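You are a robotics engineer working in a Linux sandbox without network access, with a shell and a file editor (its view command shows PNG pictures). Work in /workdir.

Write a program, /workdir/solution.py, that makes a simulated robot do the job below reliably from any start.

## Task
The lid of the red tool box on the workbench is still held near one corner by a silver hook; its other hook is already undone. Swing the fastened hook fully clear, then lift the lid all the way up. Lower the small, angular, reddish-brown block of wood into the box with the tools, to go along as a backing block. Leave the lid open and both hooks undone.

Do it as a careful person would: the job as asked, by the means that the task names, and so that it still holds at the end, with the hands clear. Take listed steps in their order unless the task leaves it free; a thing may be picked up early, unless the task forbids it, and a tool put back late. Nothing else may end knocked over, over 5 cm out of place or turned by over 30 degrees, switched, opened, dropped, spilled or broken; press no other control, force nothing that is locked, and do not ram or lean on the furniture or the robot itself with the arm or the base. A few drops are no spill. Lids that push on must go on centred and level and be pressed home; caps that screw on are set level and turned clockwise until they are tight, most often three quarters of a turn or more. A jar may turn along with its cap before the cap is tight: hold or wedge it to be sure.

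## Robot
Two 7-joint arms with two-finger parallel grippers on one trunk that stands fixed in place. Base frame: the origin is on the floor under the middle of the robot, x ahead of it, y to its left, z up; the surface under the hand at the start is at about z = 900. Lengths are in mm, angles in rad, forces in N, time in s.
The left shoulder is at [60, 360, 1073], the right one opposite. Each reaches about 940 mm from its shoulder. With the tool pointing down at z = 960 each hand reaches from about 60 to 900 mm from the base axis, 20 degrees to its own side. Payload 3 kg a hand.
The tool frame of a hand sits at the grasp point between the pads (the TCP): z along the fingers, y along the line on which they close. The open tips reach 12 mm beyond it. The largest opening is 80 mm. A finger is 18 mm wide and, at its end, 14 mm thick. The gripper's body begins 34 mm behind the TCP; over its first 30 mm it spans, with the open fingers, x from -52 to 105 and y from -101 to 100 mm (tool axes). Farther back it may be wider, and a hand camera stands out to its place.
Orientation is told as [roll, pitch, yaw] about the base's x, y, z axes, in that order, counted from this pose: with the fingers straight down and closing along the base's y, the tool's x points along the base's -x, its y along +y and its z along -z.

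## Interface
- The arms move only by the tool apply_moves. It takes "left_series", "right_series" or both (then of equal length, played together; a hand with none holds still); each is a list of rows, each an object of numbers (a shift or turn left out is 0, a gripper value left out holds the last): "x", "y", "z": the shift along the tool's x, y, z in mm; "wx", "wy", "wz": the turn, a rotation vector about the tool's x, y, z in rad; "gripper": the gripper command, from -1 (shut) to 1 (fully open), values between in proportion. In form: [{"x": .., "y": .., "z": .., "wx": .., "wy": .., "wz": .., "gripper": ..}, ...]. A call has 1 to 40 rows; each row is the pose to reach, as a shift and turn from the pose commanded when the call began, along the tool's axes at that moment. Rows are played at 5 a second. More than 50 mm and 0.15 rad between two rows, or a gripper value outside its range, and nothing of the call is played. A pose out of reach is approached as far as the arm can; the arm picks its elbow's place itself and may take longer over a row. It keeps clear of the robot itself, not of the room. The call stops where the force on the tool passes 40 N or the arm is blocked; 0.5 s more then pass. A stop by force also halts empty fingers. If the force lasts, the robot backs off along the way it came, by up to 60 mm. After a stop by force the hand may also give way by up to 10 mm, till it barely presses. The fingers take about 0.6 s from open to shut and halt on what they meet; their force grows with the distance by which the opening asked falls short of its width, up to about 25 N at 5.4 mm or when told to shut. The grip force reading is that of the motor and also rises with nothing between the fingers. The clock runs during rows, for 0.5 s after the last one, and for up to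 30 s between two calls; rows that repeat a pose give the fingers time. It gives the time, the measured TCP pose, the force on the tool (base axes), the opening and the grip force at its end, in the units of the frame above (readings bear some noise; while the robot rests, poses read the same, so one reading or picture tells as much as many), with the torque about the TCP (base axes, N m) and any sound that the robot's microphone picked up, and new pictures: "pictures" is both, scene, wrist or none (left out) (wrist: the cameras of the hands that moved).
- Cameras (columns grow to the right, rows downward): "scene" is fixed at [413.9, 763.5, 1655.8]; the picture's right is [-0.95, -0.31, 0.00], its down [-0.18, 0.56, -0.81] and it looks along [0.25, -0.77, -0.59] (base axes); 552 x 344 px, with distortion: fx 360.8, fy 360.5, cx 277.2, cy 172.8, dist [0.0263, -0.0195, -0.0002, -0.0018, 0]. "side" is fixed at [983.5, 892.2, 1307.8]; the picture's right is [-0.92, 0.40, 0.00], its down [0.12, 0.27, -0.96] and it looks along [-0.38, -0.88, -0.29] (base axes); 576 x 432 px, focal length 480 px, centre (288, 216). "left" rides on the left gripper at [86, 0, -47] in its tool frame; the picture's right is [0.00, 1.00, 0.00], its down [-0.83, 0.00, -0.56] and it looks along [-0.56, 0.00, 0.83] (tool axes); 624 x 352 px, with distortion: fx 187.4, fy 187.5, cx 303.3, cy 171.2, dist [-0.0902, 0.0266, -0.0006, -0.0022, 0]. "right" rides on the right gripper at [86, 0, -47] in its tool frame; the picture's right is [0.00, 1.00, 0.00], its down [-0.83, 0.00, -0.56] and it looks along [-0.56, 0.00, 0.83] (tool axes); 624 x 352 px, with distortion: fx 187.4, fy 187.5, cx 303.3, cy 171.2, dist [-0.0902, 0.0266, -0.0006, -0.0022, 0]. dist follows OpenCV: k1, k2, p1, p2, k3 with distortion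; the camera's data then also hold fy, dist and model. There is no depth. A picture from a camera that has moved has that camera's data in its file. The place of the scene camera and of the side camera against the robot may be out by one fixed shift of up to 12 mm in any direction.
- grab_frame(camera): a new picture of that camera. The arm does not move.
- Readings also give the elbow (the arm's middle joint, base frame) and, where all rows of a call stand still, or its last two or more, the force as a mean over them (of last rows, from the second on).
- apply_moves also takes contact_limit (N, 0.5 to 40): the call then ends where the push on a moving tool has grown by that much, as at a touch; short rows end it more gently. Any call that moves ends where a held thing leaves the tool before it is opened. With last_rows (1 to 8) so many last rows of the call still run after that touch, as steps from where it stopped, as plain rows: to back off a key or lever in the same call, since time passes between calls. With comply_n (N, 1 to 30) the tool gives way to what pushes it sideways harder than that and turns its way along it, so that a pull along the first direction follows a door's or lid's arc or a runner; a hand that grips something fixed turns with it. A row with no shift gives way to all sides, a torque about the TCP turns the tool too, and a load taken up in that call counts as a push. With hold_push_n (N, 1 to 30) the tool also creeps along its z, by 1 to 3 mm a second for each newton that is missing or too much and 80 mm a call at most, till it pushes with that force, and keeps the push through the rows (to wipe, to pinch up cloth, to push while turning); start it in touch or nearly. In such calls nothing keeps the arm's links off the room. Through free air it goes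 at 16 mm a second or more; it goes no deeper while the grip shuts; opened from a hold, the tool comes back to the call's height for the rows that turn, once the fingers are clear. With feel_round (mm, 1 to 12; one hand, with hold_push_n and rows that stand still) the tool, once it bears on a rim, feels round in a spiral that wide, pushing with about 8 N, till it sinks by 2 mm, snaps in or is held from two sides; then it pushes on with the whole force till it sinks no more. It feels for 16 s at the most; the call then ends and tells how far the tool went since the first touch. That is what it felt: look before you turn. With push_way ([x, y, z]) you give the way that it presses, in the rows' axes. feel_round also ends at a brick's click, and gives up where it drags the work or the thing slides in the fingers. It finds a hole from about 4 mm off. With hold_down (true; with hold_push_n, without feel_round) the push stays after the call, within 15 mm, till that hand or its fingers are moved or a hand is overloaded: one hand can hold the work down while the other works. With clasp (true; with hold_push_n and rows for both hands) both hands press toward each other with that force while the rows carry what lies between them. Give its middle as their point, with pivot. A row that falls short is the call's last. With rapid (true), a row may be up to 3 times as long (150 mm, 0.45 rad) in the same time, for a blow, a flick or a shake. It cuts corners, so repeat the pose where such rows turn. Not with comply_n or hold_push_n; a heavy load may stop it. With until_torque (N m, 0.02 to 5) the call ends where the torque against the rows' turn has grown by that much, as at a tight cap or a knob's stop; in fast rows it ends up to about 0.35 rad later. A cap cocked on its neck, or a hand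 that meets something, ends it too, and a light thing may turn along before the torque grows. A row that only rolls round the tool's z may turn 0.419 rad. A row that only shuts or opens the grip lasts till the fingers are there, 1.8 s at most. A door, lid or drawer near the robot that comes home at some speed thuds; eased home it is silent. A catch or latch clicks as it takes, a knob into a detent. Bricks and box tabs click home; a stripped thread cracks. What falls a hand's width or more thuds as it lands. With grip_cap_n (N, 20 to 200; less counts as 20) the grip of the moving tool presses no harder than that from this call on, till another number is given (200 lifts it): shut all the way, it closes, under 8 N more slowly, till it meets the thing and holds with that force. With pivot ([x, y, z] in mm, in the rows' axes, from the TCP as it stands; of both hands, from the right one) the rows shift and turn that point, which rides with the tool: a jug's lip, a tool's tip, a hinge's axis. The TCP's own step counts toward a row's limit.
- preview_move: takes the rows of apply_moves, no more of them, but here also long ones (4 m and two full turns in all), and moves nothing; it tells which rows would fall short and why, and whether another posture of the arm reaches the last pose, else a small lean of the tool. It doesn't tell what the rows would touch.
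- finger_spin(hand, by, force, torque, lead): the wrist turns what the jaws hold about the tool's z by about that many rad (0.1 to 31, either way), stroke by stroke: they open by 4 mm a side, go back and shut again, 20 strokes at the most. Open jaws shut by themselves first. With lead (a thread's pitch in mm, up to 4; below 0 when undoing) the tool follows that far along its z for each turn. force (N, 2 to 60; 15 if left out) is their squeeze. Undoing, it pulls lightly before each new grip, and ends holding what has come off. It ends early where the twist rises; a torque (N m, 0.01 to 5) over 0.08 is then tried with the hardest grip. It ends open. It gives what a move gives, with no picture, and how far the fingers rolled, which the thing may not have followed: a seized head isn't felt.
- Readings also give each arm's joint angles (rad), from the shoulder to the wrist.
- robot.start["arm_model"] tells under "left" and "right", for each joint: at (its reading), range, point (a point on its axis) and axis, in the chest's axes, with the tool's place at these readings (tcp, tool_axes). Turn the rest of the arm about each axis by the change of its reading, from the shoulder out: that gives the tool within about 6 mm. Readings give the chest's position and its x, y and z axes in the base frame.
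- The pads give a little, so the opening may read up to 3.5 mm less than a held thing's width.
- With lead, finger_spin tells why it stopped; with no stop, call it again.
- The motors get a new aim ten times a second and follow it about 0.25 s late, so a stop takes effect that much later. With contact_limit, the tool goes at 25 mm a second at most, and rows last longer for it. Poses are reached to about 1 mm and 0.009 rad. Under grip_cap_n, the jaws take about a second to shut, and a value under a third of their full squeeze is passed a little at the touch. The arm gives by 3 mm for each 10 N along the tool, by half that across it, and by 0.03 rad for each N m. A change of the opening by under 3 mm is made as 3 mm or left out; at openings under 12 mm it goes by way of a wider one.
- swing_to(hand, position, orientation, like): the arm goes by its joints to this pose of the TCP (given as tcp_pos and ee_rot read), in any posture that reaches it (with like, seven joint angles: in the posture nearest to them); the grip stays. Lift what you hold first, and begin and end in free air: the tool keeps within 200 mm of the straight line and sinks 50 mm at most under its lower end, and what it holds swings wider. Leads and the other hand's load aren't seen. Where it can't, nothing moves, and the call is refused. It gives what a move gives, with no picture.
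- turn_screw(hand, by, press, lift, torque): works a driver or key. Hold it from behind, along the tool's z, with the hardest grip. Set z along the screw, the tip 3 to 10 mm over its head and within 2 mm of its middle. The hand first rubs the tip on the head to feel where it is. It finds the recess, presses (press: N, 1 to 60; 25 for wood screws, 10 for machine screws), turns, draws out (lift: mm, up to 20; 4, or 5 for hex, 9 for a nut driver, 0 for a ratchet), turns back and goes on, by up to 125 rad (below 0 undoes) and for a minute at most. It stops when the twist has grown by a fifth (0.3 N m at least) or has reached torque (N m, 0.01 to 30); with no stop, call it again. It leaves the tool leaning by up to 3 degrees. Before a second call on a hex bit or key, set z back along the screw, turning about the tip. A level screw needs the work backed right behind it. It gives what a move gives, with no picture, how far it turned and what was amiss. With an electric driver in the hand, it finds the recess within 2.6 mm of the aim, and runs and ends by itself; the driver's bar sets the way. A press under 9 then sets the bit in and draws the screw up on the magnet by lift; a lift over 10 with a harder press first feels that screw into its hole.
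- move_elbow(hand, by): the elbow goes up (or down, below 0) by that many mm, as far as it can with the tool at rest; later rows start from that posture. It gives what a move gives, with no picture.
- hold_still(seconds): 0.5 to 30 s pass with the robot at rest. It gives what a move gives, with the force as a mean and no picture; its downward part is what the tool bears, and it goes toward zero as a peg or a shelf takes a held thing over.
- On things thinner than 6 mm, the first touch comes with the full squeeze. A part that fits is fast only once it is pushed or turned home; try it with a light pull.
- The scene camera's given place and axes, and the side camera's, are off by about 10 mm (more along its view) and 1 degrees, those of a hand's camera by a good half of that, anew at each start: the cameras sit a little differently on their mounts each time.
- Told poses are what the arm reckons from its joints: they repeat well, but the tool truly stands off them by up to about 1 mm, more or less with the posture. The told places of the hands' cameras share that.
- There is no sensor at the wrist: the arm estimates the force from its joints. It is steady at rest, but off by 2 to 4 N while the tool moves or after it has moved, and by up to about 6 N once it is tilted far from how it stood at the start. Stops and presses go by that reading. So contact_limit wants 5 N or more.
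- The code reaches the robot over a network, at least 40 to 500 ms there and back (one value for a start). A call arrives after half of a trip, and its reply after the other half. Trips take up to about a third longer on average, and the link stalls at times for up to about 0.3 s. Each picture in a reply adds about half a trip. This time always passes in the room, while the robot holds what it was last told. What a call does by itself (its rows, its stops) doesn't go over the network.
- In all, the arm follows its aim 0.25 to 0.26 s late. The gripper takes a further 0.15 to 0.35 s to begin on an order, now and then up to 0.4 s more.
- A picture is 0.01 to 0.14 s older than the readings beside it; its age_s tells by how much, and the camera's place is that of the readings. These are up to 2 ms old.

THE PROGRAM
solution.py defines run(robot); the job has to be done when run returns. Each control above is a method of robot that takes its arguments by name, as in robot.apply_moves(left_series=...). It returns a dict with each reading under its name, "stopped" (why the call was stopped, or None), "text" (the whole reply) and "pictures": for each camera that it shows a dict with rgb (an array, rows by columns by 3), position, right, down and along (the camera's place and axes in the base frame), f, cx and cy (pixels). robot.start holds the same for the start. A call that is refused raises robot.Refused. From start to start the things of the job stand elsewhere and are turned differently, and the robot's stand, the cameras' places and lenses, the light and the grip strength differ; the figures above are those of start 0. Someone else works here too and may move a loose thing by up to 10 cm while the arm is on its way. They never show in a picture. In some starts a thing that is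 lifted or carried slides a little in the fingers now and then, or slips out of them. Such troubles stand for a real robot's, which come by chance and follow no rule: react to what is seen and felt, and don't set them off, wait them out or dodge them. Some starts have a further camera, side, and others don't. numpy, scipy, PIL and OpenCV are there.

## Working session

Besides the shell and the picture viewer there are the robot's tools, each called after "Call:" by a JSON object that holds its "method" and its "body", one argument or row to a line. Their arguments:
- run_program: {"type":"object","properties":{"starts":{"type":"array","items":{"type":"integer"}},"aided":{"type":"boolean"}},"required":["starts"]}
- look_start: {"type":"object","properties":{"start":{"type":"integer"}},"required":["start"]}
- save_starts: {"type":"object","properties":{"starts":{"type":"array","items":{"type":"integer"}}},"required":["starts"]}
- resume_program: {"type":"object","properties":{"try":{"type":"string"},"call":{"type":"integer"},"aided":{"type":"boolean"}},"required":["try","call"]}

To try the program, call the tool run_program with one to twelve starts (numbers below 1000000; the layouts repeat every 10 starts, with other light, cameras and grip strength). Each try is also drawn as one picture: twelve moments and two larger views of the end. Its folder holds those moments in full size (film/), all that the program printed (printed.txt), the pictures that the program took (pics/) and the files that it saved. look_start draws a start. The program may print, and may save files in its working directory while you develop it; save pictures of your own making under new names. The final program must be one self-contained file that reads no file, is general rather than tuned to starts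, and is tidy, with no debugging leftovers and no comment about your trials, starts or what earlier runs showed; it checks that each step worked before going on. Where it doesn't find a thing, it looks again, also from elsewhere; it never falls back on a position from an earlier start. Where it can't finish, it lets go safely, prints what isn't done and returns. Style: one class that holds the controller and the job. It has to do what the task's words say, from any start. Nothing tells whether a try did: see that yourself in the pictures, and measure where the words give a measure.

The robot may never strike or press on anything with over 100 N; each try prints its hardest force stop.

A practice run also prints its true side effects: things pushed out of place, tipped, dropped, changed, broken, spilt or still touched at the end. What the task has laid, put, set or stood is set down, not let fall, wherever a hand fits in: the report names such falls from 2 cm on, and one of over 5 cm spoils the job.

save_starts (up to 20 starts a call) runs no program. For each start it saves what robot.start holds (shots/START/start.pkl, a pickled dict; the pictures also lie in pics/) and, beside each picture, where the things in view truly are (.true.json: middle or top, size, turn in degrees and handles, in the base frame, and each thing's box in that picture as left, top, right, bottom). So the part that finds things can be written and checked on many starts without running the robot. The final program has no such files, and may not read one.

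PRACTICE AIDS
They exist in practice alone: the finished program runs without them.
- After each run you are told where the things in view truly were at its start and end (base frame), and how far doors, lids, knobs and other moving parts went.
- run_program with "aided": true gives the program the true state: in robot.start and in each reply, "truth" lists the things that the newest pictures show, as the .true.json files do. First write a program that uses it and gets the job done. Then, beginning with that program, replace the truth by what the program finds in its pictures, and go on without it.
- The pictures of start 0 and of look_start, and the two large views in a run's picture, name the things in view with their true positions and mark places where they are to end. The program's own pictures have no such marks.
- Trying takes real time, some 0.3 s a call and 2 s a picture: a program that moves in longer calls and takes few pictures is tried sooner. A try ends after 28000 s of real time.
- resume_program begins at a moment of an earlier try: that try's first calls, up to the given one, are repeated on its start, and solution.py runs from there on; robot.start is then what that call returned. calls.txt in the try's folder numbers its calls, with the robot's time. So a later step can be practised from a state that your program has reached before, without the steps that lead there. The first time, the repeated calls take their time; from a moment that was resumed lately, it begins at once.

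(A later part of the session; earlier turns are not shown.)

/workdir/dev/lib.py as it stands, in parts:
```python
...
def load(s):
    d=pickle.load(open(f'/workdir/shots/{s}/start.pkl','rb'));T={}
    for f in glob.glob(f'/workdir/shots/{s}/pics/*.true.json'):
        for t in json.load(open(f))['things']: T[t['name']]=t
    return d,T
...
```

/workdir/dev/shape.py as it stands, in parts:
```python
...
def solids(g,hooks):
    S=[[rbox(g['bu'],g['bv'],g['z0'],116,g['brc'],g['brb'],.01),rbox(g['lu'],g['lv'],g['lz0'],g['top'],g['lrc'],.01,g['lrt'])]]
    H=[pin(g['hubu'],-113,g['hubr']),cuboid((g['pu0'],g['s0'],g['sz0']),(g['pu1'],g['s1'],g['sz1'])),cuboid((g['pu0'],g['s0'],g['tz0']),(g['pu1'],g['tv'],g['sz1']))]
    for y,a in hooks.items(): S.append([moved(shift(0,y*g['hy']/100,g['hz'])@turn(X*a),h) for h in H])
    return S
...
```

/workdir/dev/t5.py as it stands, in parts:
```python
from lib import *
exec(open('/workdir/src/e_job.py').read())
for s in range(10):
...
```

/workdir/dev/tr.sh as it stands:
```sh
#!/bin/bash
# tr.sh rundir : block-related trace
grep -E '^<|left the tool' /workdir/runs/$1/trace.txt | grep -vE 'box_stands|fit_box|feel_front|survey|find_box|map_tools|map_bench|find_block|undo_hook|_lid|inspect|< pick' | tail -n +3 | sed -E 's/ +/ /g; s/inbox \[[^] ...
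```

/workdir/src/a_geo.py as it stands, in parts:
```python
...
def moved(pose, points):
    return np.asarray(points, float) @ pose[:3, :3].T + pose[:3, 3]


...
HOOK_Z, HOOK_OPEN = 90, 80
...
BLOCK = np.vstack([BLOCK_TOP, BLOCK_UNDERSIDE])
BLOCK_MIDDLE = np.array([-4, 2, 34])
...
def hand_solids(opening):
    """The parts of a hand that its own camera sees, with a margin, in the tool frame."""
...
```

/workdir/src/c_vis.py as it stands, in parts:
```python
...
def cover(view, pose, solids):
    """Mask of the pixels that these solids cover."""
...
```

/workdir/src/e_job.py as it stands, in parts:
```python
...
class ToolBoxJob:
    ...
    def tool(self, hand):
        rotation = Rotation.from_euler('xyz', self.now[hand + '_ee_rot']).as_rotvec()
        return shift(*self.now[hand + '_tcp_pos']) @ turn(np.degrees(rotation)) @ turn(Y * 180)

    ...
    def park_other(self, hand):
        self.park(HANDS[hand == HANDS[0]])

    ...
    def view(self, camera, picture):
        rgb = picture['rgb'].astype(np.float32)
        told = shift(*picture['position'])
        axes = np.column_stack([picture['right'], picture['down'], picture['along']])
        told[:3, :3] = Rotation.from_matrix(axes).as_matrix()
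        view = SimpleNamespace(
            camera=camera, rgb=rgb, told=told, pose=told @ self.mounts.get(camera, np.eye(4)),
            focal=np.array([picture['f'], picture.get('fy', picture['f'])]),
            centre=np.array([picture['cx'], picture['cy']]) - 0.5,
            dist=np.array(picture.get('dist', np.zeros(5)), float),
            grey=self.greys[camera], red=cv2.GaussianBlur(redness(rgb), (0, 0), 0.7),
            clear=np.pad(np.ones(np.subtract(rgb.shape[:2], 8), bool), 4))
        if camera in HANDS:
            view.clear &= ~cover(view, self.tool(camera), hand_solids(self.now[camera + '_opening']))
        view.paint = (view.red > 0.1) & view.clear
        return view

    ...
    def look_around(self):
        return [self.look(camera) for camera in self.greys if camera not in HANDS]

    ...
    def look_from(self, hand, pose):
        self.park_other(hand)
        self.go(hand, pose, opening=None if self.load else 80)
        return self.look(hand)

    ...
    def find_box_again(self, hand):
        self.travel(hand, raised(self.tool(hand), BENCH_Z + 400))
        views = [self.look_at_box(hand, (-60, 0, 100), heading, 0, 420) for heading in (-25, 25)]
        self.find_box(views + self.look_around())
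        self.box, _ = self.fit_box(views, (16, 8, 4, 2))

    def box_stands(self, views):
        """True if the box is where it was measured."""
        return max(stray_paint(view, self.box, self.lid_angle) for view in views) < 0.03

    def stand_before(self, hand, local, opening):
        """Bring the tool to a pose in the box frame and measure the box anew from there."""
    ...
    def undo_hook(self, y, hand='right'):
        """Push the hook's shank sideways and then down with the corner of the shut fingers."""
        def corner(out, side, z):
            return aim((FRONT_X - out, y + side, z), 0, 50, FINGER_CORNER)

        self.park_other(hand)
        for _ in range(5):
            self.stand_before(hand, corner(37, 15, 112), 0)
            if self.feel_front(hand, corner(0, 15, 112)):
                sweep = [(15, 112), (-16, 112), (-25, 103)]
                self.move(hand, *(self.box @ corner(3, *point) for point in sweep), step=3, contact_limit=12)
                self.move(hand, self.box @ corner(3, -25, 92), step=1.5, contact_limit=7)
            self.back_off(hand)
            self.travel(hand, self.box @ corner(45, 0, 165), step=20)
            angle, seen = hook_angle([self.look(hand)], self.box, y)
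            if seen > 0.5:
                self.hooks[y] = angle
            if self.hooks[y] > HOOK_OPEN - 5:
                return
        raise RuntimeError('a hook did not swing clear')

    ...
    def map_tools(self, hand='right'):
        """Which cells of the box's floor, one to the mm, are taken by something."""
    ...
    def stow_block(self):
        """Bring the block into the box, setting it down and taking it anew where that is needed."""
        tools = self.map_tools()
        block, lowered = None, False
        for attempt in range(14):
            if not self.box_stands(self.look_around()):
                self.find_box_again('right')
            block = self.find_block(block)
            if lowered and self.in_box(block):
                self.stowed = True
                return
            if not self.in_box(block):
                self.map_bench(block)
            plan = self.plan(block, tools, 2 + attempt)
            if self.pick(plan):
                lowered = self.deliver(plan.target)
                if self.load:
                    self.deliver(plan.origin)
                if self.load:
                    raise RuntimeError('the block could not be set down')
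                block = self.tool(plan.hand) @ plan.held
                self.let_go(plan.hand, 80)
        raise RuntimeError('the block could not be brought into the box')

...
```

```bash
cd /workdir; cat src/d_fit.py src/d_gblock.py src/d_plan.py
```

```text
# ---------------------------------------------------------------- measuring the box

def settle(errors, values, tolerance, rounds=4):
    """Small values that make the errors small; errors beyond the tolerance count little."""
    units = np.eye(len(values))
    for _ in range(rounds):
        miss = errors(values)
        slopes = np.array([errors(values + 1e-3 * unit) - miss for unit in units]) / 1e-3
        weighted = slopes * 0.3 / (tolerance ** 2 + miss ** 2)
        values = values - np.linalg.solve(weighted @ slopes.T + units, weighted @ miss + values)
    return values


def box_edges(view, box, reach, hooks, lid_angle=0):
    """Edges of the box in one picture, with those of the hooks where they show large."""
    edges = [paint_edges(view, box, box_solids(lid_angle), reach)]
    eye = moved(inv(box), view.pose[:3, 3])
    for y, angle in hooks.items():
        if reach <= 6 and eye[0] < -170 and norm(eye - (-120, y, HOOK_Z)) < 220:
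            edges.append(paint_edges(view, box, hook_solids(y, angle), min(reach, 3), False))
    return tuple(map(np.vstack, zip(*edges)))


def calibrate(views, box, hooks, reaches):
    """Fit the box and how each camera sits on its mount.

    Gives the box's pose, the mounts and, for each picture, the share of edges that fit.
    """
    cameras = sorted({view.camera for view in views})
    spreads = [50, 50, 0.5, 10]
    for camera in cameras:
        spreads += [5, 5, 10, 0.4, 0.4, 0.4, 0.2] if camera in HANDS else [8, 8, 16, 0.8, 0.8, 0.8, 0.2]
    values = np.zeros(len(spreads))

    def model(values):
        values = values * spreads
        settings = dict(zip(cameras, values[4:].reshape(-1, 7)))
        return (box @ nudge([*values[:3], 0, 0, values[3]]),
                {camera: nudge(setting) for camera, setting in settings.items()},
                {camera: setting[6] for camera, setting in settings.items()})

    def errors(values):
        pose, mounts, bloom = model(values)
        return [misses(view, pose, found, inv(view.pose) @ view.told @ mounts[view.camera])
                + bloom[view.camera] for view, found in zip(views, edges)]

    for reach in reaches:
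        edges = [box_edges(view, model(values)[0], reach, hooks) for view in views]
        values = settle(lambda v: np.concatenate(errors(v)), values, max(0.5, reach / 8))
        pose, mounts, _ = model(values)
        for view in views:
            view.pose = view.told @ mounts[view.camera]
    return pose, mounts, [np.sum(abs(miss) < 1.2) / (len(miss) + 5) for miss in errors(values)]


def refine(views, pose, edges_at, spreads, reaches):
    """Fit a pose to edges, by a shift and a turn of about these spreads along the base's axes."""
    centre, start, values = shift(*pose[:3, 3]), pose, np.zeros(6)

    def model(values):
        return centre @ nudge(values * spreads) @ inv(centre) @ start

    def errors(values):
        return np.concatenate([misses(view, model(values), found) for view, found in zip(views, edges)])

    for reach in reaches:
        edges = [edges_at(view, model(values), reach) for view in views]
        values = settle(errors, values, max(0.5, reach / 8))
    return model(values), np.sum(abs(errors(values)) < 1.2)


def stray_paint(view, box, lid_angle):
    """How much red shows just outside the box's outline, as a share of the red inside it."""
    away = ndimage.distance_transform_edt(~cover(view, box, box_solids(lid_angle)))[view.paint]
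    return np.sum((away > 3) & (away < 20)) / (np.sum(away == 0) + 500)


# ---------------------------------------------------------------- finding the block

def chroma(rgb):
    """For each pixel, the logarithms of red over green and of green over blue."""
    return -np.diff(np.log(cv2.GaussianBlur(rgb.astype(np.float32), (0, 0), 1) + 6), axis=-1)


def colour_cast(rgb):
    """The chroma that grey has in this picture."""
    colours = chroma(rgb)[(rgb.min(-1) > 40) & (rgb.max(-1) < 200)]
    grey = np.zeros(2)
    for window in (0.2, 0.12, 0.08, 0.08):
        grey = np.median(colours[norm(colours - grey, axis=1) < window], axis=0)
    return grey


def wood_patches(view):
    """Reddish-brown patches of about the block's size, with their reach along the SPOKES."""
    warm, yellow = np.moveaxis(chroma(view.rgb) - view.grey, -1, 0)
    brown = view.clear & (warm > 0.03) & (yellow < 0.25) & (warm < 0.3 + 2 * yellow.clip(-0.04, 0.08))
    hidden = ndimage.binary_dilation(~view.clear, iterations=3)
    disc = cv2.getStructuringElement(cv2.MORPH_ELLIPSE, (7, 7))
    patches = []
    for slope, level in itertools.product((0.3, 0.9), (0.03, 0.05, 0.07, 0.09, 0.11, 0.135, 0.16)):
        mask = cv2.morphologyEx((brown & (warm - slope * yellow > level)).astype(np.uint8), cv2.MORPH_OPEN, disc)
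        for contour in cv2.findContours(mask, cv2.RETR_EXTERNAL, cv2.CHAIN_APPROX_NONE)[0]:
            pixels = contour[:, 0]
            point = cast(view, pixels.mean(0), BENCH_Z + BLOCK_MIDDLE[2])[0]
            flat = unbend(view, pixels)[:, :2].astype(np.float32)
            depth = moved(inv(view.pose), point)[2]
            area = cv2.contourArea(flat) * depth ** 2 / math.hypot(1, *flat.mean(0))
            if 1800 < area < 8500 and depth < 1400:
                reach = flat @ SPOKES + 1.2 / view.focal[0]
                cut = hidden[pixels[:, 1], pixels[:, 0], None] & (reach > reach.max(0) - 1.5 / view.focal[0])
                if cut.any(0).mean() < 0.5:
                    patches.append(SimpleNamespace(view=view, point=point, reach=reach.max(0), whole=~cut.any(0)))
    return patches


def patch_misses(patch, poses):
    """By how many mm the block's outline, at one or many poses, passes that of the patch."""
    to_camera = inv(patch.view.pose) @ poses
    seen = BLOCK @ np.swapaxes(to_camera[..., :3, :3], -1, -2) + to_camera[..., None, :3, 3]
    depth = np.maximum(seen[..., 2:], 15)
    return ((seen[..., :2] / depth @ SPOKES).max(-2) - patch.reach) * depth.mean(-2)


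def patch_cost(patch, poses, slide=False):
    """How badly the patch fits the block at these poses, if need be slid across the picture."""
    miss = patch_misses(patch, poses)
    if slide:
        miss = miss - miss[..., patch.whole] @ np.linalg.pinv(SPOKES[:, patch.whole]) @ SPOKES
    return np.hypot(1.5, np.where(patch.whole, miss, np.minimum(miss, 0))).mean(-1) - 1.5


def resting_poses():
    """The ways in which the block can lie on a level top, with its middle over the origin."""
    downs, poses = [], []
    hull = ConvexHull(BLOCK)
    for plane in sorted(hull.equations, key=lambda plane: -plane @ [*BLOCK_MIDDLE, 1]):
        under = BLOCK_MIDDLE - plane[:3] * (plane @ [*BLOCK_MIDDLE, 1])
        if (hull.equations @ [*under, 1]).max() < 1 and all(down @ plane[:3] < 0.98 for down in downs):
            downs.append(plane[:3])
            pose = np.eye(4)
            pose[:3, :3] = Rotation.align_vectors([-Z], [plane[:3]])[0].as_matrix()
            poses.append(inv(foot_of(pose)) @ pose)
    return poses


def wood_edges(view, pose, reach):
    """Points on the block's outline, each with the clearest change of colour within reach."""
    points, pixels, normals = outline(view, pose, [BLOCK], 3)
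    steps = np.arange(-reach, reach + 0.1, 0.5)
    line = pixels[:, None] + normals[:, None] * steps[:, None]
    change = np.log((sample(view.rgb, line + 1.2 * normals[:, None]) + 10)
                    / (sample(view.rgb, line - 1.2 * normals[:, None]) + 10))
    strength = np.hypot(0.4 * change.mean(-1), 2 * norm(np.diff(change), axis=-1))
    found = pixels + normals * steps[(strength / (1 + (steps / (reach + 1)) ** 2)).argmax(1), None]
    found += normals * edge_offsets(view, found, normals)[:, None].clip(-0.7, 0.7)
    keep = strength.max(1) > 0.07
    return points[keep], found[keep], normals[keep]


def fit_block(groups, pose, spreads):
    """Fit the block to the best patch of each picture; gives the pose and each picture's cost."""
    foot, start, values = foot_of(pose), pose, np.zeros(6)

    def model(values):
        return foot @ nudge(values * spreads) @ inv(foot) @ start

    def errors(values):
        found = [(patch_misses(patch, model(values)), patch.whole) for patch in patches]
        return np.concatenate([np.where(whole, miss, np.minimum(miss, 0)) for miss, whole in found])

    for slide, tolerance in (True, 5), (False, 1.5):
        patches = [min(group, key=lambda patch: patch_cost(patch, pose, slide)) for group in groups]
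        values = settle(errors, values, tolerance)
        pose = model(values)
    return pose, np.array([patch_cost(patch, pose) for patch in patches])


def patches_near(groups, point):
    """Of each picture's group of patches, those that lie round this point."""
    groups = [[patch for patch in group if norm((patch.point - point)[:2]) < 40] for group in groups]
    return [group for group in groups if group]


def block_sightings(views):
    """Where the pictures show something like the block, the likeliest first.

    Each sighting has a merit, a point, its groups of patches and the resting poses that suit best.
    """
    lying = np.array([turn(Z * heading) @ pose for pose in resting_poses() for heading in range(0, 360, 15)])
    found = [wood_patches(view) for view in views]
    patches = sum(found, [])
    for patch in patches:
        patch.costs = patch_cost(patch, shift(*patch.point[:2], BENCH_Z) @ lying, slide=True)
    sightings = []
    for seed in sorted(patches, key=lambda patch: patch.costs.min()):
        if seed.costs.min() < 2 and all(norm(seed.point - other.point) > 40 for other in sightings):
            groups = patches_near(found, seed.point)
            merits = sum(1 / (1 + np.min([patch.costs for patch in group], axis=0)) for group in groups)
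            sightings.append(SimpleNamespace(merit=merits.max(), point=seed.point, groups=groups,
                                             poses=shift(*seed.point[:2], BENCH_Z) @ lying[np.argsort(-merits)[:8]]))
    return sorted(sightings, key=lambda sighting: -sighting.merit)


def trace_block(views, pose, spreads):
    """Fit the block to edges; gives the pose and the share of its outline that lies on them."""
    pose, count = refine(views, pose, wood_edges, np.minimum(spreads, 4), (3, 2))
    return pose, count / (sum(len(outline(view, pose, [BLOCK], 3)[0]) for view in views) + 1)


def measure_block(views):
    """The pose of the block if these near pictures agree on one, lying flat or leaning."""
    fits = []
    for sighting in block_sightings(views)[:2]:
        if len(sighting.groups) == len(views):
            for flat, (spreads, doubt) in itertools.product(sighting.poses, [(LYING, 0), (LEANING, 0.25)]):
                pose, costs = fit_block(sighting.groups, flat, spreads)
                if not doubt or pose[2, :3] @ flat[2, :3] < math.cos(math.radians(6)):
                    fits.append((costs.mean() + doubt, pose, spreads))
    traced = []
    for cost, pose, spreads in sorted(fits, key=lambda fit: fit[0])[:4]:
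        pose, share = trace_block(views, pose, spreads)
        if cost < 2 and share > 0.65 and -8 < foot_of(pose)[2, 3] - BENCH_Z < 100:
            traced.append((cost - 2 * share, pose))
    return min(traced, key=lambda fit: fit[0], default=(0, None))[1]


def follow_block(view, block):
    """The block's pose measured anew in a picture, or None if it isn't where it was."""
    groups = patches_near([wood_patches(view)], moved(block, BLOCK_MIDDLE))
    if not groups:
        return None
    pose, costs = fit_block(groups, block, SETTLED)
    pose, share = trace_block([view], pose, SETTLED)
    return pose if costs[0] < 2 and share > 0.6 and np.less(gap(pose, block), 12).all() else None


# ---------------------------------------------------------------- holding and placing the block

Option = namedtuple('Option', 'cost hand grip place')


def cheapest(options, count):
    return sorted((option for option in options if option.cost < math.inf), key=lambda option: option.cost)[:count]


def foot_of(block):
    """The unturned frame under the block's middle, level with its lowest point."""
    return shift(*moved(block, BLOCK_MIDDLE)[:2], moved(block, BLOCK)[:, 2].min())


def depth_inside(planes, points, way):
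    """How far a convex solid reaches from each point along `way`, and the face that is met."""
    slope = planes[:, :3] @ way
    facing = planes[slope > 1e-6]
    depths = -(points @ facing[:, :3].T + facing[:, 3]) / slope[slope > 1e-6]
    return depths.min(-1), facing[depths.argmin(-1), :3]


def grips_on(shape):
    """Grips from above on two opposite faces, as tool poses in the frame of the shape's foot."""
    planes = ConvexHull(shape).equations
    grips = []
    for heading in range(0, 360, 5):
        way = turn(Z * heading)[:3, 1]
        holds = []
        for offset, depth in itertools.product((0, -4, 4, -9, 9), (10, 15, 22)):
            point = np.cross(way, Z) * offset + Z * (shape[:, 2].max() - depth)
            (ahead, first), (behind, second) = (depth_inside(planes, point, w) for w in (way, -way))
            slant = math.degrees(math.acos(min(first @ way, -second @ way, 1)))
            if slant < 24 and 25 < ahead + behind < 66:
                cost = (slant / 14) ** 2 + (offset / 9) ** 2 + max((depth - 15) / 14, (15 - depth) / 3)
                holds.append((cost, ahead + behind, tuple(point + way * (ahead - behind) / 2)))
        for pitch in (-44, -36, -28, *range(-20, 21, 5), 28, 36, 44):
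            for cost, width, point in sorted(holds):
                tool = aim(point, heading, pitch)
                rise = depth_inside(planes, moved(tool, [(-28, 0, 0), (28, 0, 0)]), -tool[:3, 2])[0]
                if rise.max() < 31 and moved(tool, HAND)[:, 2].min() > 15:
                    grips.append(SimpleNamespace(tool=tool, heading=heading, width=width,
                                                 cost=cost + (pitch / 25) ** 2))
                    break
    return grips


def rest_for(block):
    """The resting pose nearest to the block's tilt in which it can be gripped, and those grips."""
    for rest in sorted(resting_poses(), key=lambda rest: -rest[2, :3] @ block[2, :3]):
        grips = grips_on(moved(rest, BLOCK))
        if grips:
            return rest, grips


def underside(shape):
    """Points under the low parts of a shape, and weights that are highest where it stands."""
    planes = ConvexHull(shape).equations
    points = lattice(np.arange(-56, 57, 4), np.arange(-56, 57, 4), np.arange(1, 25, 3)).reshape(-1, 8, 3)
    weights = (points @ planes[:, :3].T + planes[:, 3] < 0).all(-1).sum(1) ** 2
    return points[weights > 0, 0], weights[weights > 0] / weights.sum()


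def places_in_box(shape, under, weights, grip, tools, margin):
    """Places for a held shape on the box's floor, as costs and poses of its foot in the box frame.

    `tools` maps what lies on the floor, one cell to the mm; `margin` is kept to the walls.
    """
    places = []
    for heading in (0, 90, 180, 270):
        turned = shift(0, 0, FLOOR_Z) @ turn(Z * (heading - grip.heading))
        hand = moved(turned @ grip.tool, HAND)
        bulk = np.vstack([hand[hand[:, 2] < RIM_Z + 12], moved(turned, shape)])[:, :2]
        first, last = margin - INSIDE - bulk.min(0), INSIDE - margin - bulk.max(0)
        if (last - first).min() < 0 or hand[:-12, 2].min() < 42:
            continue
        spots = lattice(*(np.linspace(a, b, 3 + int((b - a) / 3)) for a, b in zip(first, last))).reshape(-1, 2)
        cells = np.round(spots[:, None] + moved(turned, under)[:, :2] + INSIDE).astype(int)
        room = np.minimum(spots - first, last - spots)
        costs = 200 * tools[cells[..., 0], cells[..., 1]] @ weights + ((5 - room).clip(0) ** 2).sum(1) / 25
        for half in np.array_split(np.argsort(spots[:, 1]), 2):
            best = half[costs[half].argmin()]
            places.append((costs[best], shift(*spots[best], 0) @ turned))
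    return places


def over_box(box, point):
    return (abs(moved(inv(box), point)[:2]) < INSIDE).all()


def room_to_box(box, lid_angle, points):
    """The least distance of a body's points from the box's walls and lid, with their fittings."""
    local = moved(inv(box), points)
    if over_box(box, points[points[:, 2].argmin()]):
        aside = (INSIDE - abs(local[:, :2])).min(1)
    else:
        aside = norm((abs(local[:, :2] + (4, 0)) - (120, 181)).clip(0), axis=1)
    on_lid = moved(inv(lid_pose(lid_angle)), local)
    to_lid = norm((abs(on_lid - (-5, 0, 152)) - (119, 181, 36)).clip(0), axis=1)
    return min(np.hypot(aside.clip(0), (local[:, 2] - RIM_Z).clip(0)).min(), to_lid.min())


def level_map(view, pose, points):
    """Colours at points given in the frame `pose`, and which of the points are in the picture."""
    seen = moved(inv(view.pose) @ pose, points)
    pixels = project(view, seen)
    return sample(view.rgb, pixels), (sample(view.clear, pixels) > 0.99) & (seen[..., 2] > 0), pixels


def chart_bench(views, box, lid_angle, block):
    """Chart the bench round the block: flat parts look alike from all sides, standing things don't.

    For each of the CELLS, `free` tells how far flat bench reaches round it, and `things` how far
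    off the nearest standing thing is, other than the box and the block.
    """
    layers = []
    by_box, by_block, bright, compared, uneven = np.zeros((5, *CELLS.shape[:2]), bool)
    for view in views:
        colours, seen, pixels = level_map(view, np.eye(4), CELLS)
        for hidden, pose, solids in (by_box, box, box_solids(lid_angle)), (by_block, block, [BLOCK]):
            behind = seen & (sample(ndimage.binary_dilation(cover(view, pose, solids), iterations=3), pixels) > 0)
            hidden |= behind
            seen &= ~behind
        bright |= seen & (colours[..., 1] > 0.5 * np.percentile(colours[..., 1], 95))
        layers.append((colours + 10, seen))
    for (one, seen), (other, also) in itertools.combinations(layers, 2):
        both = seen & also
        change = np.log(one / other)
        change -= np.median(change[both], axis=0) if both.any() else 0
        glare = np.minimum(one.max(-1), other.max(-1)) > 220
        uneven |= both & ~glare & (np.hypot(0.3 * change.mean(-1), norm(np.diff(change), axis=-1)) > 0.12)
        compared |= both
    uneven = ndimage.binary_fill_holes(ndimage.binary_opening(uneven, np.ones((3, 3))))
    foot = foot_of(block)[:3, 3]
    own = norm(CELLS - foot, axis=-1) < 70
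    near = norm(CELLS - box[:3, 3], axis=-1) < norm(foot - box[:3, 3]) + 150
    flat = ndimage.binary_opening((compared & bright | by_block) & ~uneven & near, iterations=2)
    flat = ndimage.binary_propagation(flat & own & by_block, mask=flat)
    past_edge = np.maximum.accumulate(flat, axis=0)
    things = past_edge & ~own & (uneven | ~(compared | by_box | by_block))
    return SimpleNamespace(free=CELL * ndimage.distance_transform_edt(flat),
                           things=CELL * ndimage.distance_transform_edt(~things))


def room_to_things(bench, points):
    """For those of a body's points that are low enough to meet them, the distances to things."""
    low = points[points[:, 2] < BENCH_Z + CLUTTER]
    return sample(bench.things, (low - CELLS[0, 0])[:, 1::-1] / CELL, np.inf)


def open_spots(bench):
    """Points of the bench with room for the block, each with how far flat bench reaches round it."""
    return [(room, point - Z) for room, point in zip(bench.free[::5, ::5].ravel(), CELLS[::5, ::5].reshape(-1, 3))
            if room > 55]
```

```bash
cd /workdir; cp -r src /tmp/src_before_tidy; python3 - <<'P'
import re
def sub(path, old, new):
    s=open(path).read()
    assert s.count(old)==1, (path, old, s.count(old))
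    open(path,'w').write(s.replace(old,new))
J='src/e_job.py'
sub(J,"""            view.clear &= ~cover(view, self.tool(camera), hand_solids(self.now[camera + '_opening']))
""","""            solids = hand_solids(self.now[camera + '_opening'])
            if self.load and self.load.hand == camera:
                solids.append(moved(self.load.held, BLOCK_MIDDLE + 1.15 * (BLOCK - BLOCK_MIDDLE)))
            view.clear &= ~cover(view, self.tool(camera), solids)
""")
sub(J,"""        self.park_other(hand)
        for _ in range(5):
            self.stand_before(hand, corner(37, 15, 112), 0)""","""        self.park_other(hand)
        for attempt in range(5):
            self.stand_before(hand, corner(37, 15, 112), 0)""")
sub(J,"if self.hooks[y] > HOOK_OPEN - 5:","if self.hooks[y] > HOOK_OPEN - 5 - 3 * attempt:")
sub(J,"""        tools = self.map_tools()
        block, lowered = None, False
        for attempt in range(14):
            if not self.box_stands(self.look_around()):
                self.find_box_again('right')
""","""        block, tools, lowered = None, None, False
        for attempt in range(14):
            if not self.box_stands(self.look_around()):
                self.find_box_again('right')
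            if tools is None:
                tools = self.map_tools()
""")
P
awk 'length>110{print FILENAME": "FNR": "length}' src/*.py; cat dev/dbg.py; cat dev/lib.py; cat dev/sum.sh; cat dev/tr.sh; python3 -m pyflakes --version; python3 -m pycodestyle --version
```

```text
src/a_geo.py: 126: 113
src/d_gblock.py: 25: 113
src/d_gblock.py: 36: 114
src/d_gblock.py: 124: 117
src/d_plan.py: 7: 115
src/d_plan.py: 77: 111
src/d_plan.py: 121: 114
src/d_plan.py: 153: 114
src/e_job.py: 9: 113
src/e_job.py: 116: 117
src/e_job.py: 260: 114
src/e_job.py: 363: 111
src/e_job.py: 401: 115
src/e_job.py: 420: 114
src/e_job.py: 445: 114
src/e_job.py: 447: 121
src/e_job.py: 466: 117
src/e_job.py: 489: 111
src/e_job.py: 491: 119
src/e_job.py: 506: 116


from scipy.optimize import least_squares
import pickle, time, traceback
np.set_printoptions(precision=1,suppress=True,linewidth=170)
class Spy:
    def __init__(s,robot):
        s.r=robot;s.start=robot.start;s.Refused=robot.Refused;s.truth={};s.n=0;s.note(robot.start)
    def note(s,r):
        for k in r.get('truth') or []: s.truth[k['name']]=k
    def __getattr__(s,name):
        def call(**k):
            r=getattr(s.r,name)(**k);s.n+=1;s.note(r)
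            if name=='apply_moves':
                h='left' if 'left_series' in k else 'right'
                ex=[l[:90] for l in r['text'].split('\n') if not l.startswith(('left_','right_','clock','chest','left joints','right joints'))]
                print(f" [{s.n}] {r['clock']} {h} n={len(k[h+'_series'])} p{np.array(r[h+'_tcp_pos'])} F{np.array(r[h+'_ft_force'])} op {r[h+'_opening']} q{np.round(r[h+'_joint angles'],1)}",*ex)
            return r
        return call
def truebox(T):
    L=[('right tool box hook','pivot',(-119,-99.8)),('left tool box hook','pivot',(-119,99.8)),('red tool box lid','pivot',(115,0)),('red tool box','centre',(0,0))]
    L=[(np.array(T[n][k][:2]),np.array([*l,0])) for n,k,l in L if n in T]
    b=T['red tool box'];r=least_squares(lambda p:np.concatenate([moved(on_bench(p),l)[:2]-w for w,l in L]),[*b['centre'][:2],b['yaw']])
    return on_bench(r.x)
def err(A,B):
    E=inv(A)@B;return np.r_[E[:3,3],turn_of(E)]
class Dev(ToolBoxJob):
    log=[];stage='start'
    def view(s,camera,picture):
        s.log.append(dict(cam=camera,pic=picture,tool=s.tool(camera) if camera in HANDS else None,opening=s.now.get(camera+'_opening'),truth=dict(s.robot.truth),stage=s.stage,n=s.robot.n,mounts=dict(s.mounts),box=s.box,tools={h:s.tool(h) for h in HANDS}))
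        if s.load and camera==s.load.hand and tblock(s.robot.truth): print('< held err (tool axes)',err(s.tool(camera),tblock(s.robot.truth)[0])[:3]-s.load.held[:3,3],s.robot.truth['mahogany offcut'])
        return super().view(camera,picture)
def tblock(T):
    b=T.get('mahogany offcut')
    return None if b is None else (shift(*b['centre'][:2],b['foot_top_z'][0])@turn(Z*b['yaw']),b['tilt'])
def blockmsg(s,r):
    t=tblock(s.robot.truth)
    if r is None: return 'None'+('' if t is None else f' truth {err(np.eye(4),t[0])} tilt {t[1]}')
    return f"{err(np.eye(4),r)} inbox {err(s.box,r)[:3]}"+('' if t is None else f' err {err(t[0],r)} tilt {t[1]}')
def wrap(name):
    f=getattr(Dev,name)
    def g(s,*a,**k):
        old=s.stage
        if name not in('touch','box_stands','fit_box'): s.stage=name;print('>',name)
        t=time.process_time();r=f(s,*a,**k);s.stage=old
        T=s.robot.truth;msg=''
        if name=='touch': msg=f'past {r:.1f}'
        if name in('survey','find_box','feel_front','find_box_again') and 'red tool box' in T: msg=f'box err {err(truebox(T),s.box)}'
        if name=='fit_box': msg=f'share {r[1]:.2f} step {err(s.box,r[0])}'+(f' err {err(truebox(T),r[0])}' if 'red tool box' in T else '')
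        if name=='box_stands': msg=str([(v.camera,round(float(stray_paint(v,s.box,s.lid_angle)),3)) for v in a[0]])
        if name=='survey': msg+=f" hooks {np.array(list(s.hooks.values()))} "+' '.join(f'{c} {err(np.eye(4),m)}' for c,m in s.mounts.items())
        if name in('undo_hook','open_lid','inspect','measure_lid'): msg=f"{np.array(list(s.hooks.values()))} {s.lid_angle} "+str([v.get('now') for k,v in T.items() if 'now' in v and 'box' in k])
        if name=='plan': msg=f'{r.hand} cost {r.cost:.2f} w {r.width:.1f} pitch {math.degrees(math.acos(-(r.origin@inv(r.held))[2,2])):.0f} target(box) {err(s.box,r.target)}'
        if name=='map_bench': s.log[-1]['bench']=s.bench;s.log[-1]['block']=a[0]
        if name=='way_to_open_bench': msg=f'{len(r)} to {r[-1][:3,3]} free {sample(s.bench.free,(r[-1][None,:3,3]-CELLS[0,0])[:,1::-1]/CELL)}';s.log[-1]['way']=r
        if name=='examine': msg=f'at {a[0]} '+blockmsg(s,r)
        if name=='deliver': msg=blockmsg(s,a[0])
        if isinstance(r,(bool,np.bool_)): msg+=f' -> {r}'
        print('<',name,f'({time.process_time()-t:.1f}s)',msg);return r
    setattr(Dev,name,g)
_fb=follow_block
def follow_block(view,block):
    r=_fb(view,block);print('< follow_block',blockmsg(JOB[0],r));return r
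JOB=[]
#EXTRA
for _n in 'touch feel_front find_box find_box_again survey fit_box box_stands undo_hook open_lid measure_lid map_tools map_bench way_to_open_bench find_block examine plan pick deliver inspect'.split():
    if hasattr(Dev,_n): wrap(_n)
import io,contextlib
def run(robot):
    job=Dev(Spy(robot));JOB[:]=[job];out=io.StringIO()
    with contextlib.redirect_stdout(out):
        try: job.run()
        except Exception: print(traceback.format_exc())
    open('trace.txt','w').write(out.getvalue())
    print('\n'.join([l for l in out.getvalue().split('\n') if l and l[0] not in '<> '][-5:]))
    pickle.dump(job.log,open('log.pkl','wb'))
from scipy.optimize import least_squares
import glob,pickle,json,time,sys,os
for _f in sorted(glob.glob('/workdir/src/[a-d]_*.py')): exec(compile(open(_f).read(),_f,'exec'))
np.set_printoptions(precision=2,suppress=True,linewidth=170)
def mkview(name,p,tool=None,opening=80,mount=np.eye(4)):
    rgb=p['rgb'].astype(np.float32);pose=np.eye(4);pose[:3,:3]=Rotation.from_matrix(np.column_stack([p['right'],p['down'],p['along']])).as_matrix();pose[:3,3]=p['position']
    v=SimpleNamespace(camera=name,rgb=rgb,told=pose,pose=pose@mount,focal=np.array([p['f'],p.get('fy',p['f'])]),centre=np.array([p['cx'],p['cy']])-.5,dist=np.array(p.get('dist',np.zeros(5)),float),red=cv2.GaussianBlur(redness(rgb),(0,0),.7),tool=tool,opening=opening)
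    v.clear=np.pad(np.ones(np.subtract(rgb.shape[:2],8),bool),4)
    if name in HANDS: v.clear&=~cover(v,tool,hand_solids(opening))
    v.paint=(v.red>.1)&v.clear
    return v
def toolof(d,h):
    T=np.eye(4);T[:3,:3]=Rotation.from_euler('xyz',d[h+'_ee_rot']).as_matrix();T[:3,3]=d[h+'_tcp_pos'];return T@turn(Y*180)
def load(s):
    d=pickle.load(open(f'/workdir/shots/{s}/start.pkl','rb'));T={}
    for f in glob.glob(f'/workdir/shots/{s}/pics/*.true.json'):
        for t in json.load(open(f))['things']: T[t['name']]=t
    return d,T
def truebox(T):
    L=[('right tool box hook','pivot',(-119,-99.8)),('left tool box hook','pivot',(-119,99.8)),('red tool box lid','pivot',(115,0)),('red tool box','centre',(0,0))]
    L=[(np.array(T[n][k][:2]),np.array([*l,0])) for n,k,l in L if n in T]
    b=T['red tool box'];r=least_squares(lambda p:np.concatenate([moved(on_bench(p),l)[:2]-w for w,l in L]),[*b['centre'][:2],b['yaw']])
    return on_bench(r.x)
def startviews(d): return [mkview(c,p,toolof(d,c) if c in HANDS else None) for c,p in d['pictures'].items()]
def err(A,B):
    E=inv(A)@B;return np.r_[E[:3,3],turn_of(E)[2]]
def draw(v,items,scale=2):
    im=cv2.resize(v.rgb.astype(np.uint8),None,fx=scale,fy=scale,interpolation=cv2.INTER_CUBIC)
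    for px,col in items:
        for q in px:
            if abs(q).max()<5000: cv2.circle(im,tuple(int(round((a+.5)*scale-.5)) for a in q),1,col,-1)
    return im
def grid(ims,cols,out='/tmp/m.png'):
    h=max(i.shape[0] for i in ims);w=max(i.shape[1] for i in ims);rows=-(-len(ims)//cols);M=np.zeros((rows*h,cols*w,3),np.uint8)
    for k,i in enumerate(ims): M[k//cols*h:k//cols*h+i.shape[0],k%cols*w:k%cols*w+i.shape[1]]=i
    cv2.imwrite(out,M[...,::-1])
def runlog(name):
    log=pickle.load(open(f'/workdir/runs/{name}/log.pkl','rb'))
    final=log[-1]['mounts']
    grey={}
    for l in log:
        l['v']=mkview(l['cam'],l['pic'],l['tool'],l['opening'],final.get(l['cam'],np.eye(4)))
        if l['cam'] not in grey: grey[l['cam']]=colour_cast(l['pic']['rgb'])
        l['v'].grey=grey[l['cam']]
    return log
def tb(T):
    b=T['mahogany offcut'];return shift(*b['centre'][:2],b['foot_top_z'][0])@turn(Z*b['yaw'])
def recal(name):
    log=runlog(name);S=[l for l in log if l['stage']=='survey' and l['box'] is not None];V=[l['v'] for l in S]
    f=f'/tmp/recal_{name}.pkl'
    if not os.path.exists(f):
        for v in V: v.pose=v.told
        box,m,_=calibrate(V,S[-1]['box'],{},(24,12,6,3));box,m,_=calibrate(V,box,{-100:0,100:80},(3,2));pickle.dump(m,open(f,'wb'))
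    m=pickle.load(open(f,'rb'))
    for l in log: l['v'].pose=l['v'].told@m[l['cam']]
    return log
def six(A,B=None):
    E=A if B is None else inv(A)@B;return np.r_[E[:3,3],turn_of(E)]
#!/bin/bash
# sum.sh NNN : anomalies per start
for d in /workdir/runs/$1_start*; do t=$d/trace.txt
echo "$(basename $d) plans $(grep -c '^< plan' $t) slips $(grep -c 'left the tool' $t) None $(grep -cE '^< (examine|follow).*None' $t) touch $(grep '^< touch' $t | sed 's/.*past//' | tr -d '\n') hooks $(grep '^< inspect' $t | cut -d' ' -f4,5) again $(grep -c '^< find_box_again' $t) stops $(grep -v 'left the tool' $t | grep -c stopped) held $(grep 'held err' $t | sed -E 's/.*axes\) (\[[^]]*\]).*tilt.: ([0-9]+).*/\1 \2/; s/ +/ /g' | tr '\n' ' ') side $(grep -c "'side'" $t)"; done
#!/bin/bash
# tr.sh rundir : block-related trace
grep -E '^<|left the tool' /workdir/runs/$1/trace.txt | grep -vE 'box_stands|fit_box|feel_front|survey|find_box|map_tools|map_bench|find_block|undo_hook|_lid|inspect|< pick' | tail -n +3 | sed -E 's/ +/ /g; s/inbox \[[^]]*\]//; s/q\[[^]]*\]//; s/; the commanded.*//' | cut -c1-${2:-170}
python3.13: No module named pyflakes
python3.13: No module named pycodestyle
```

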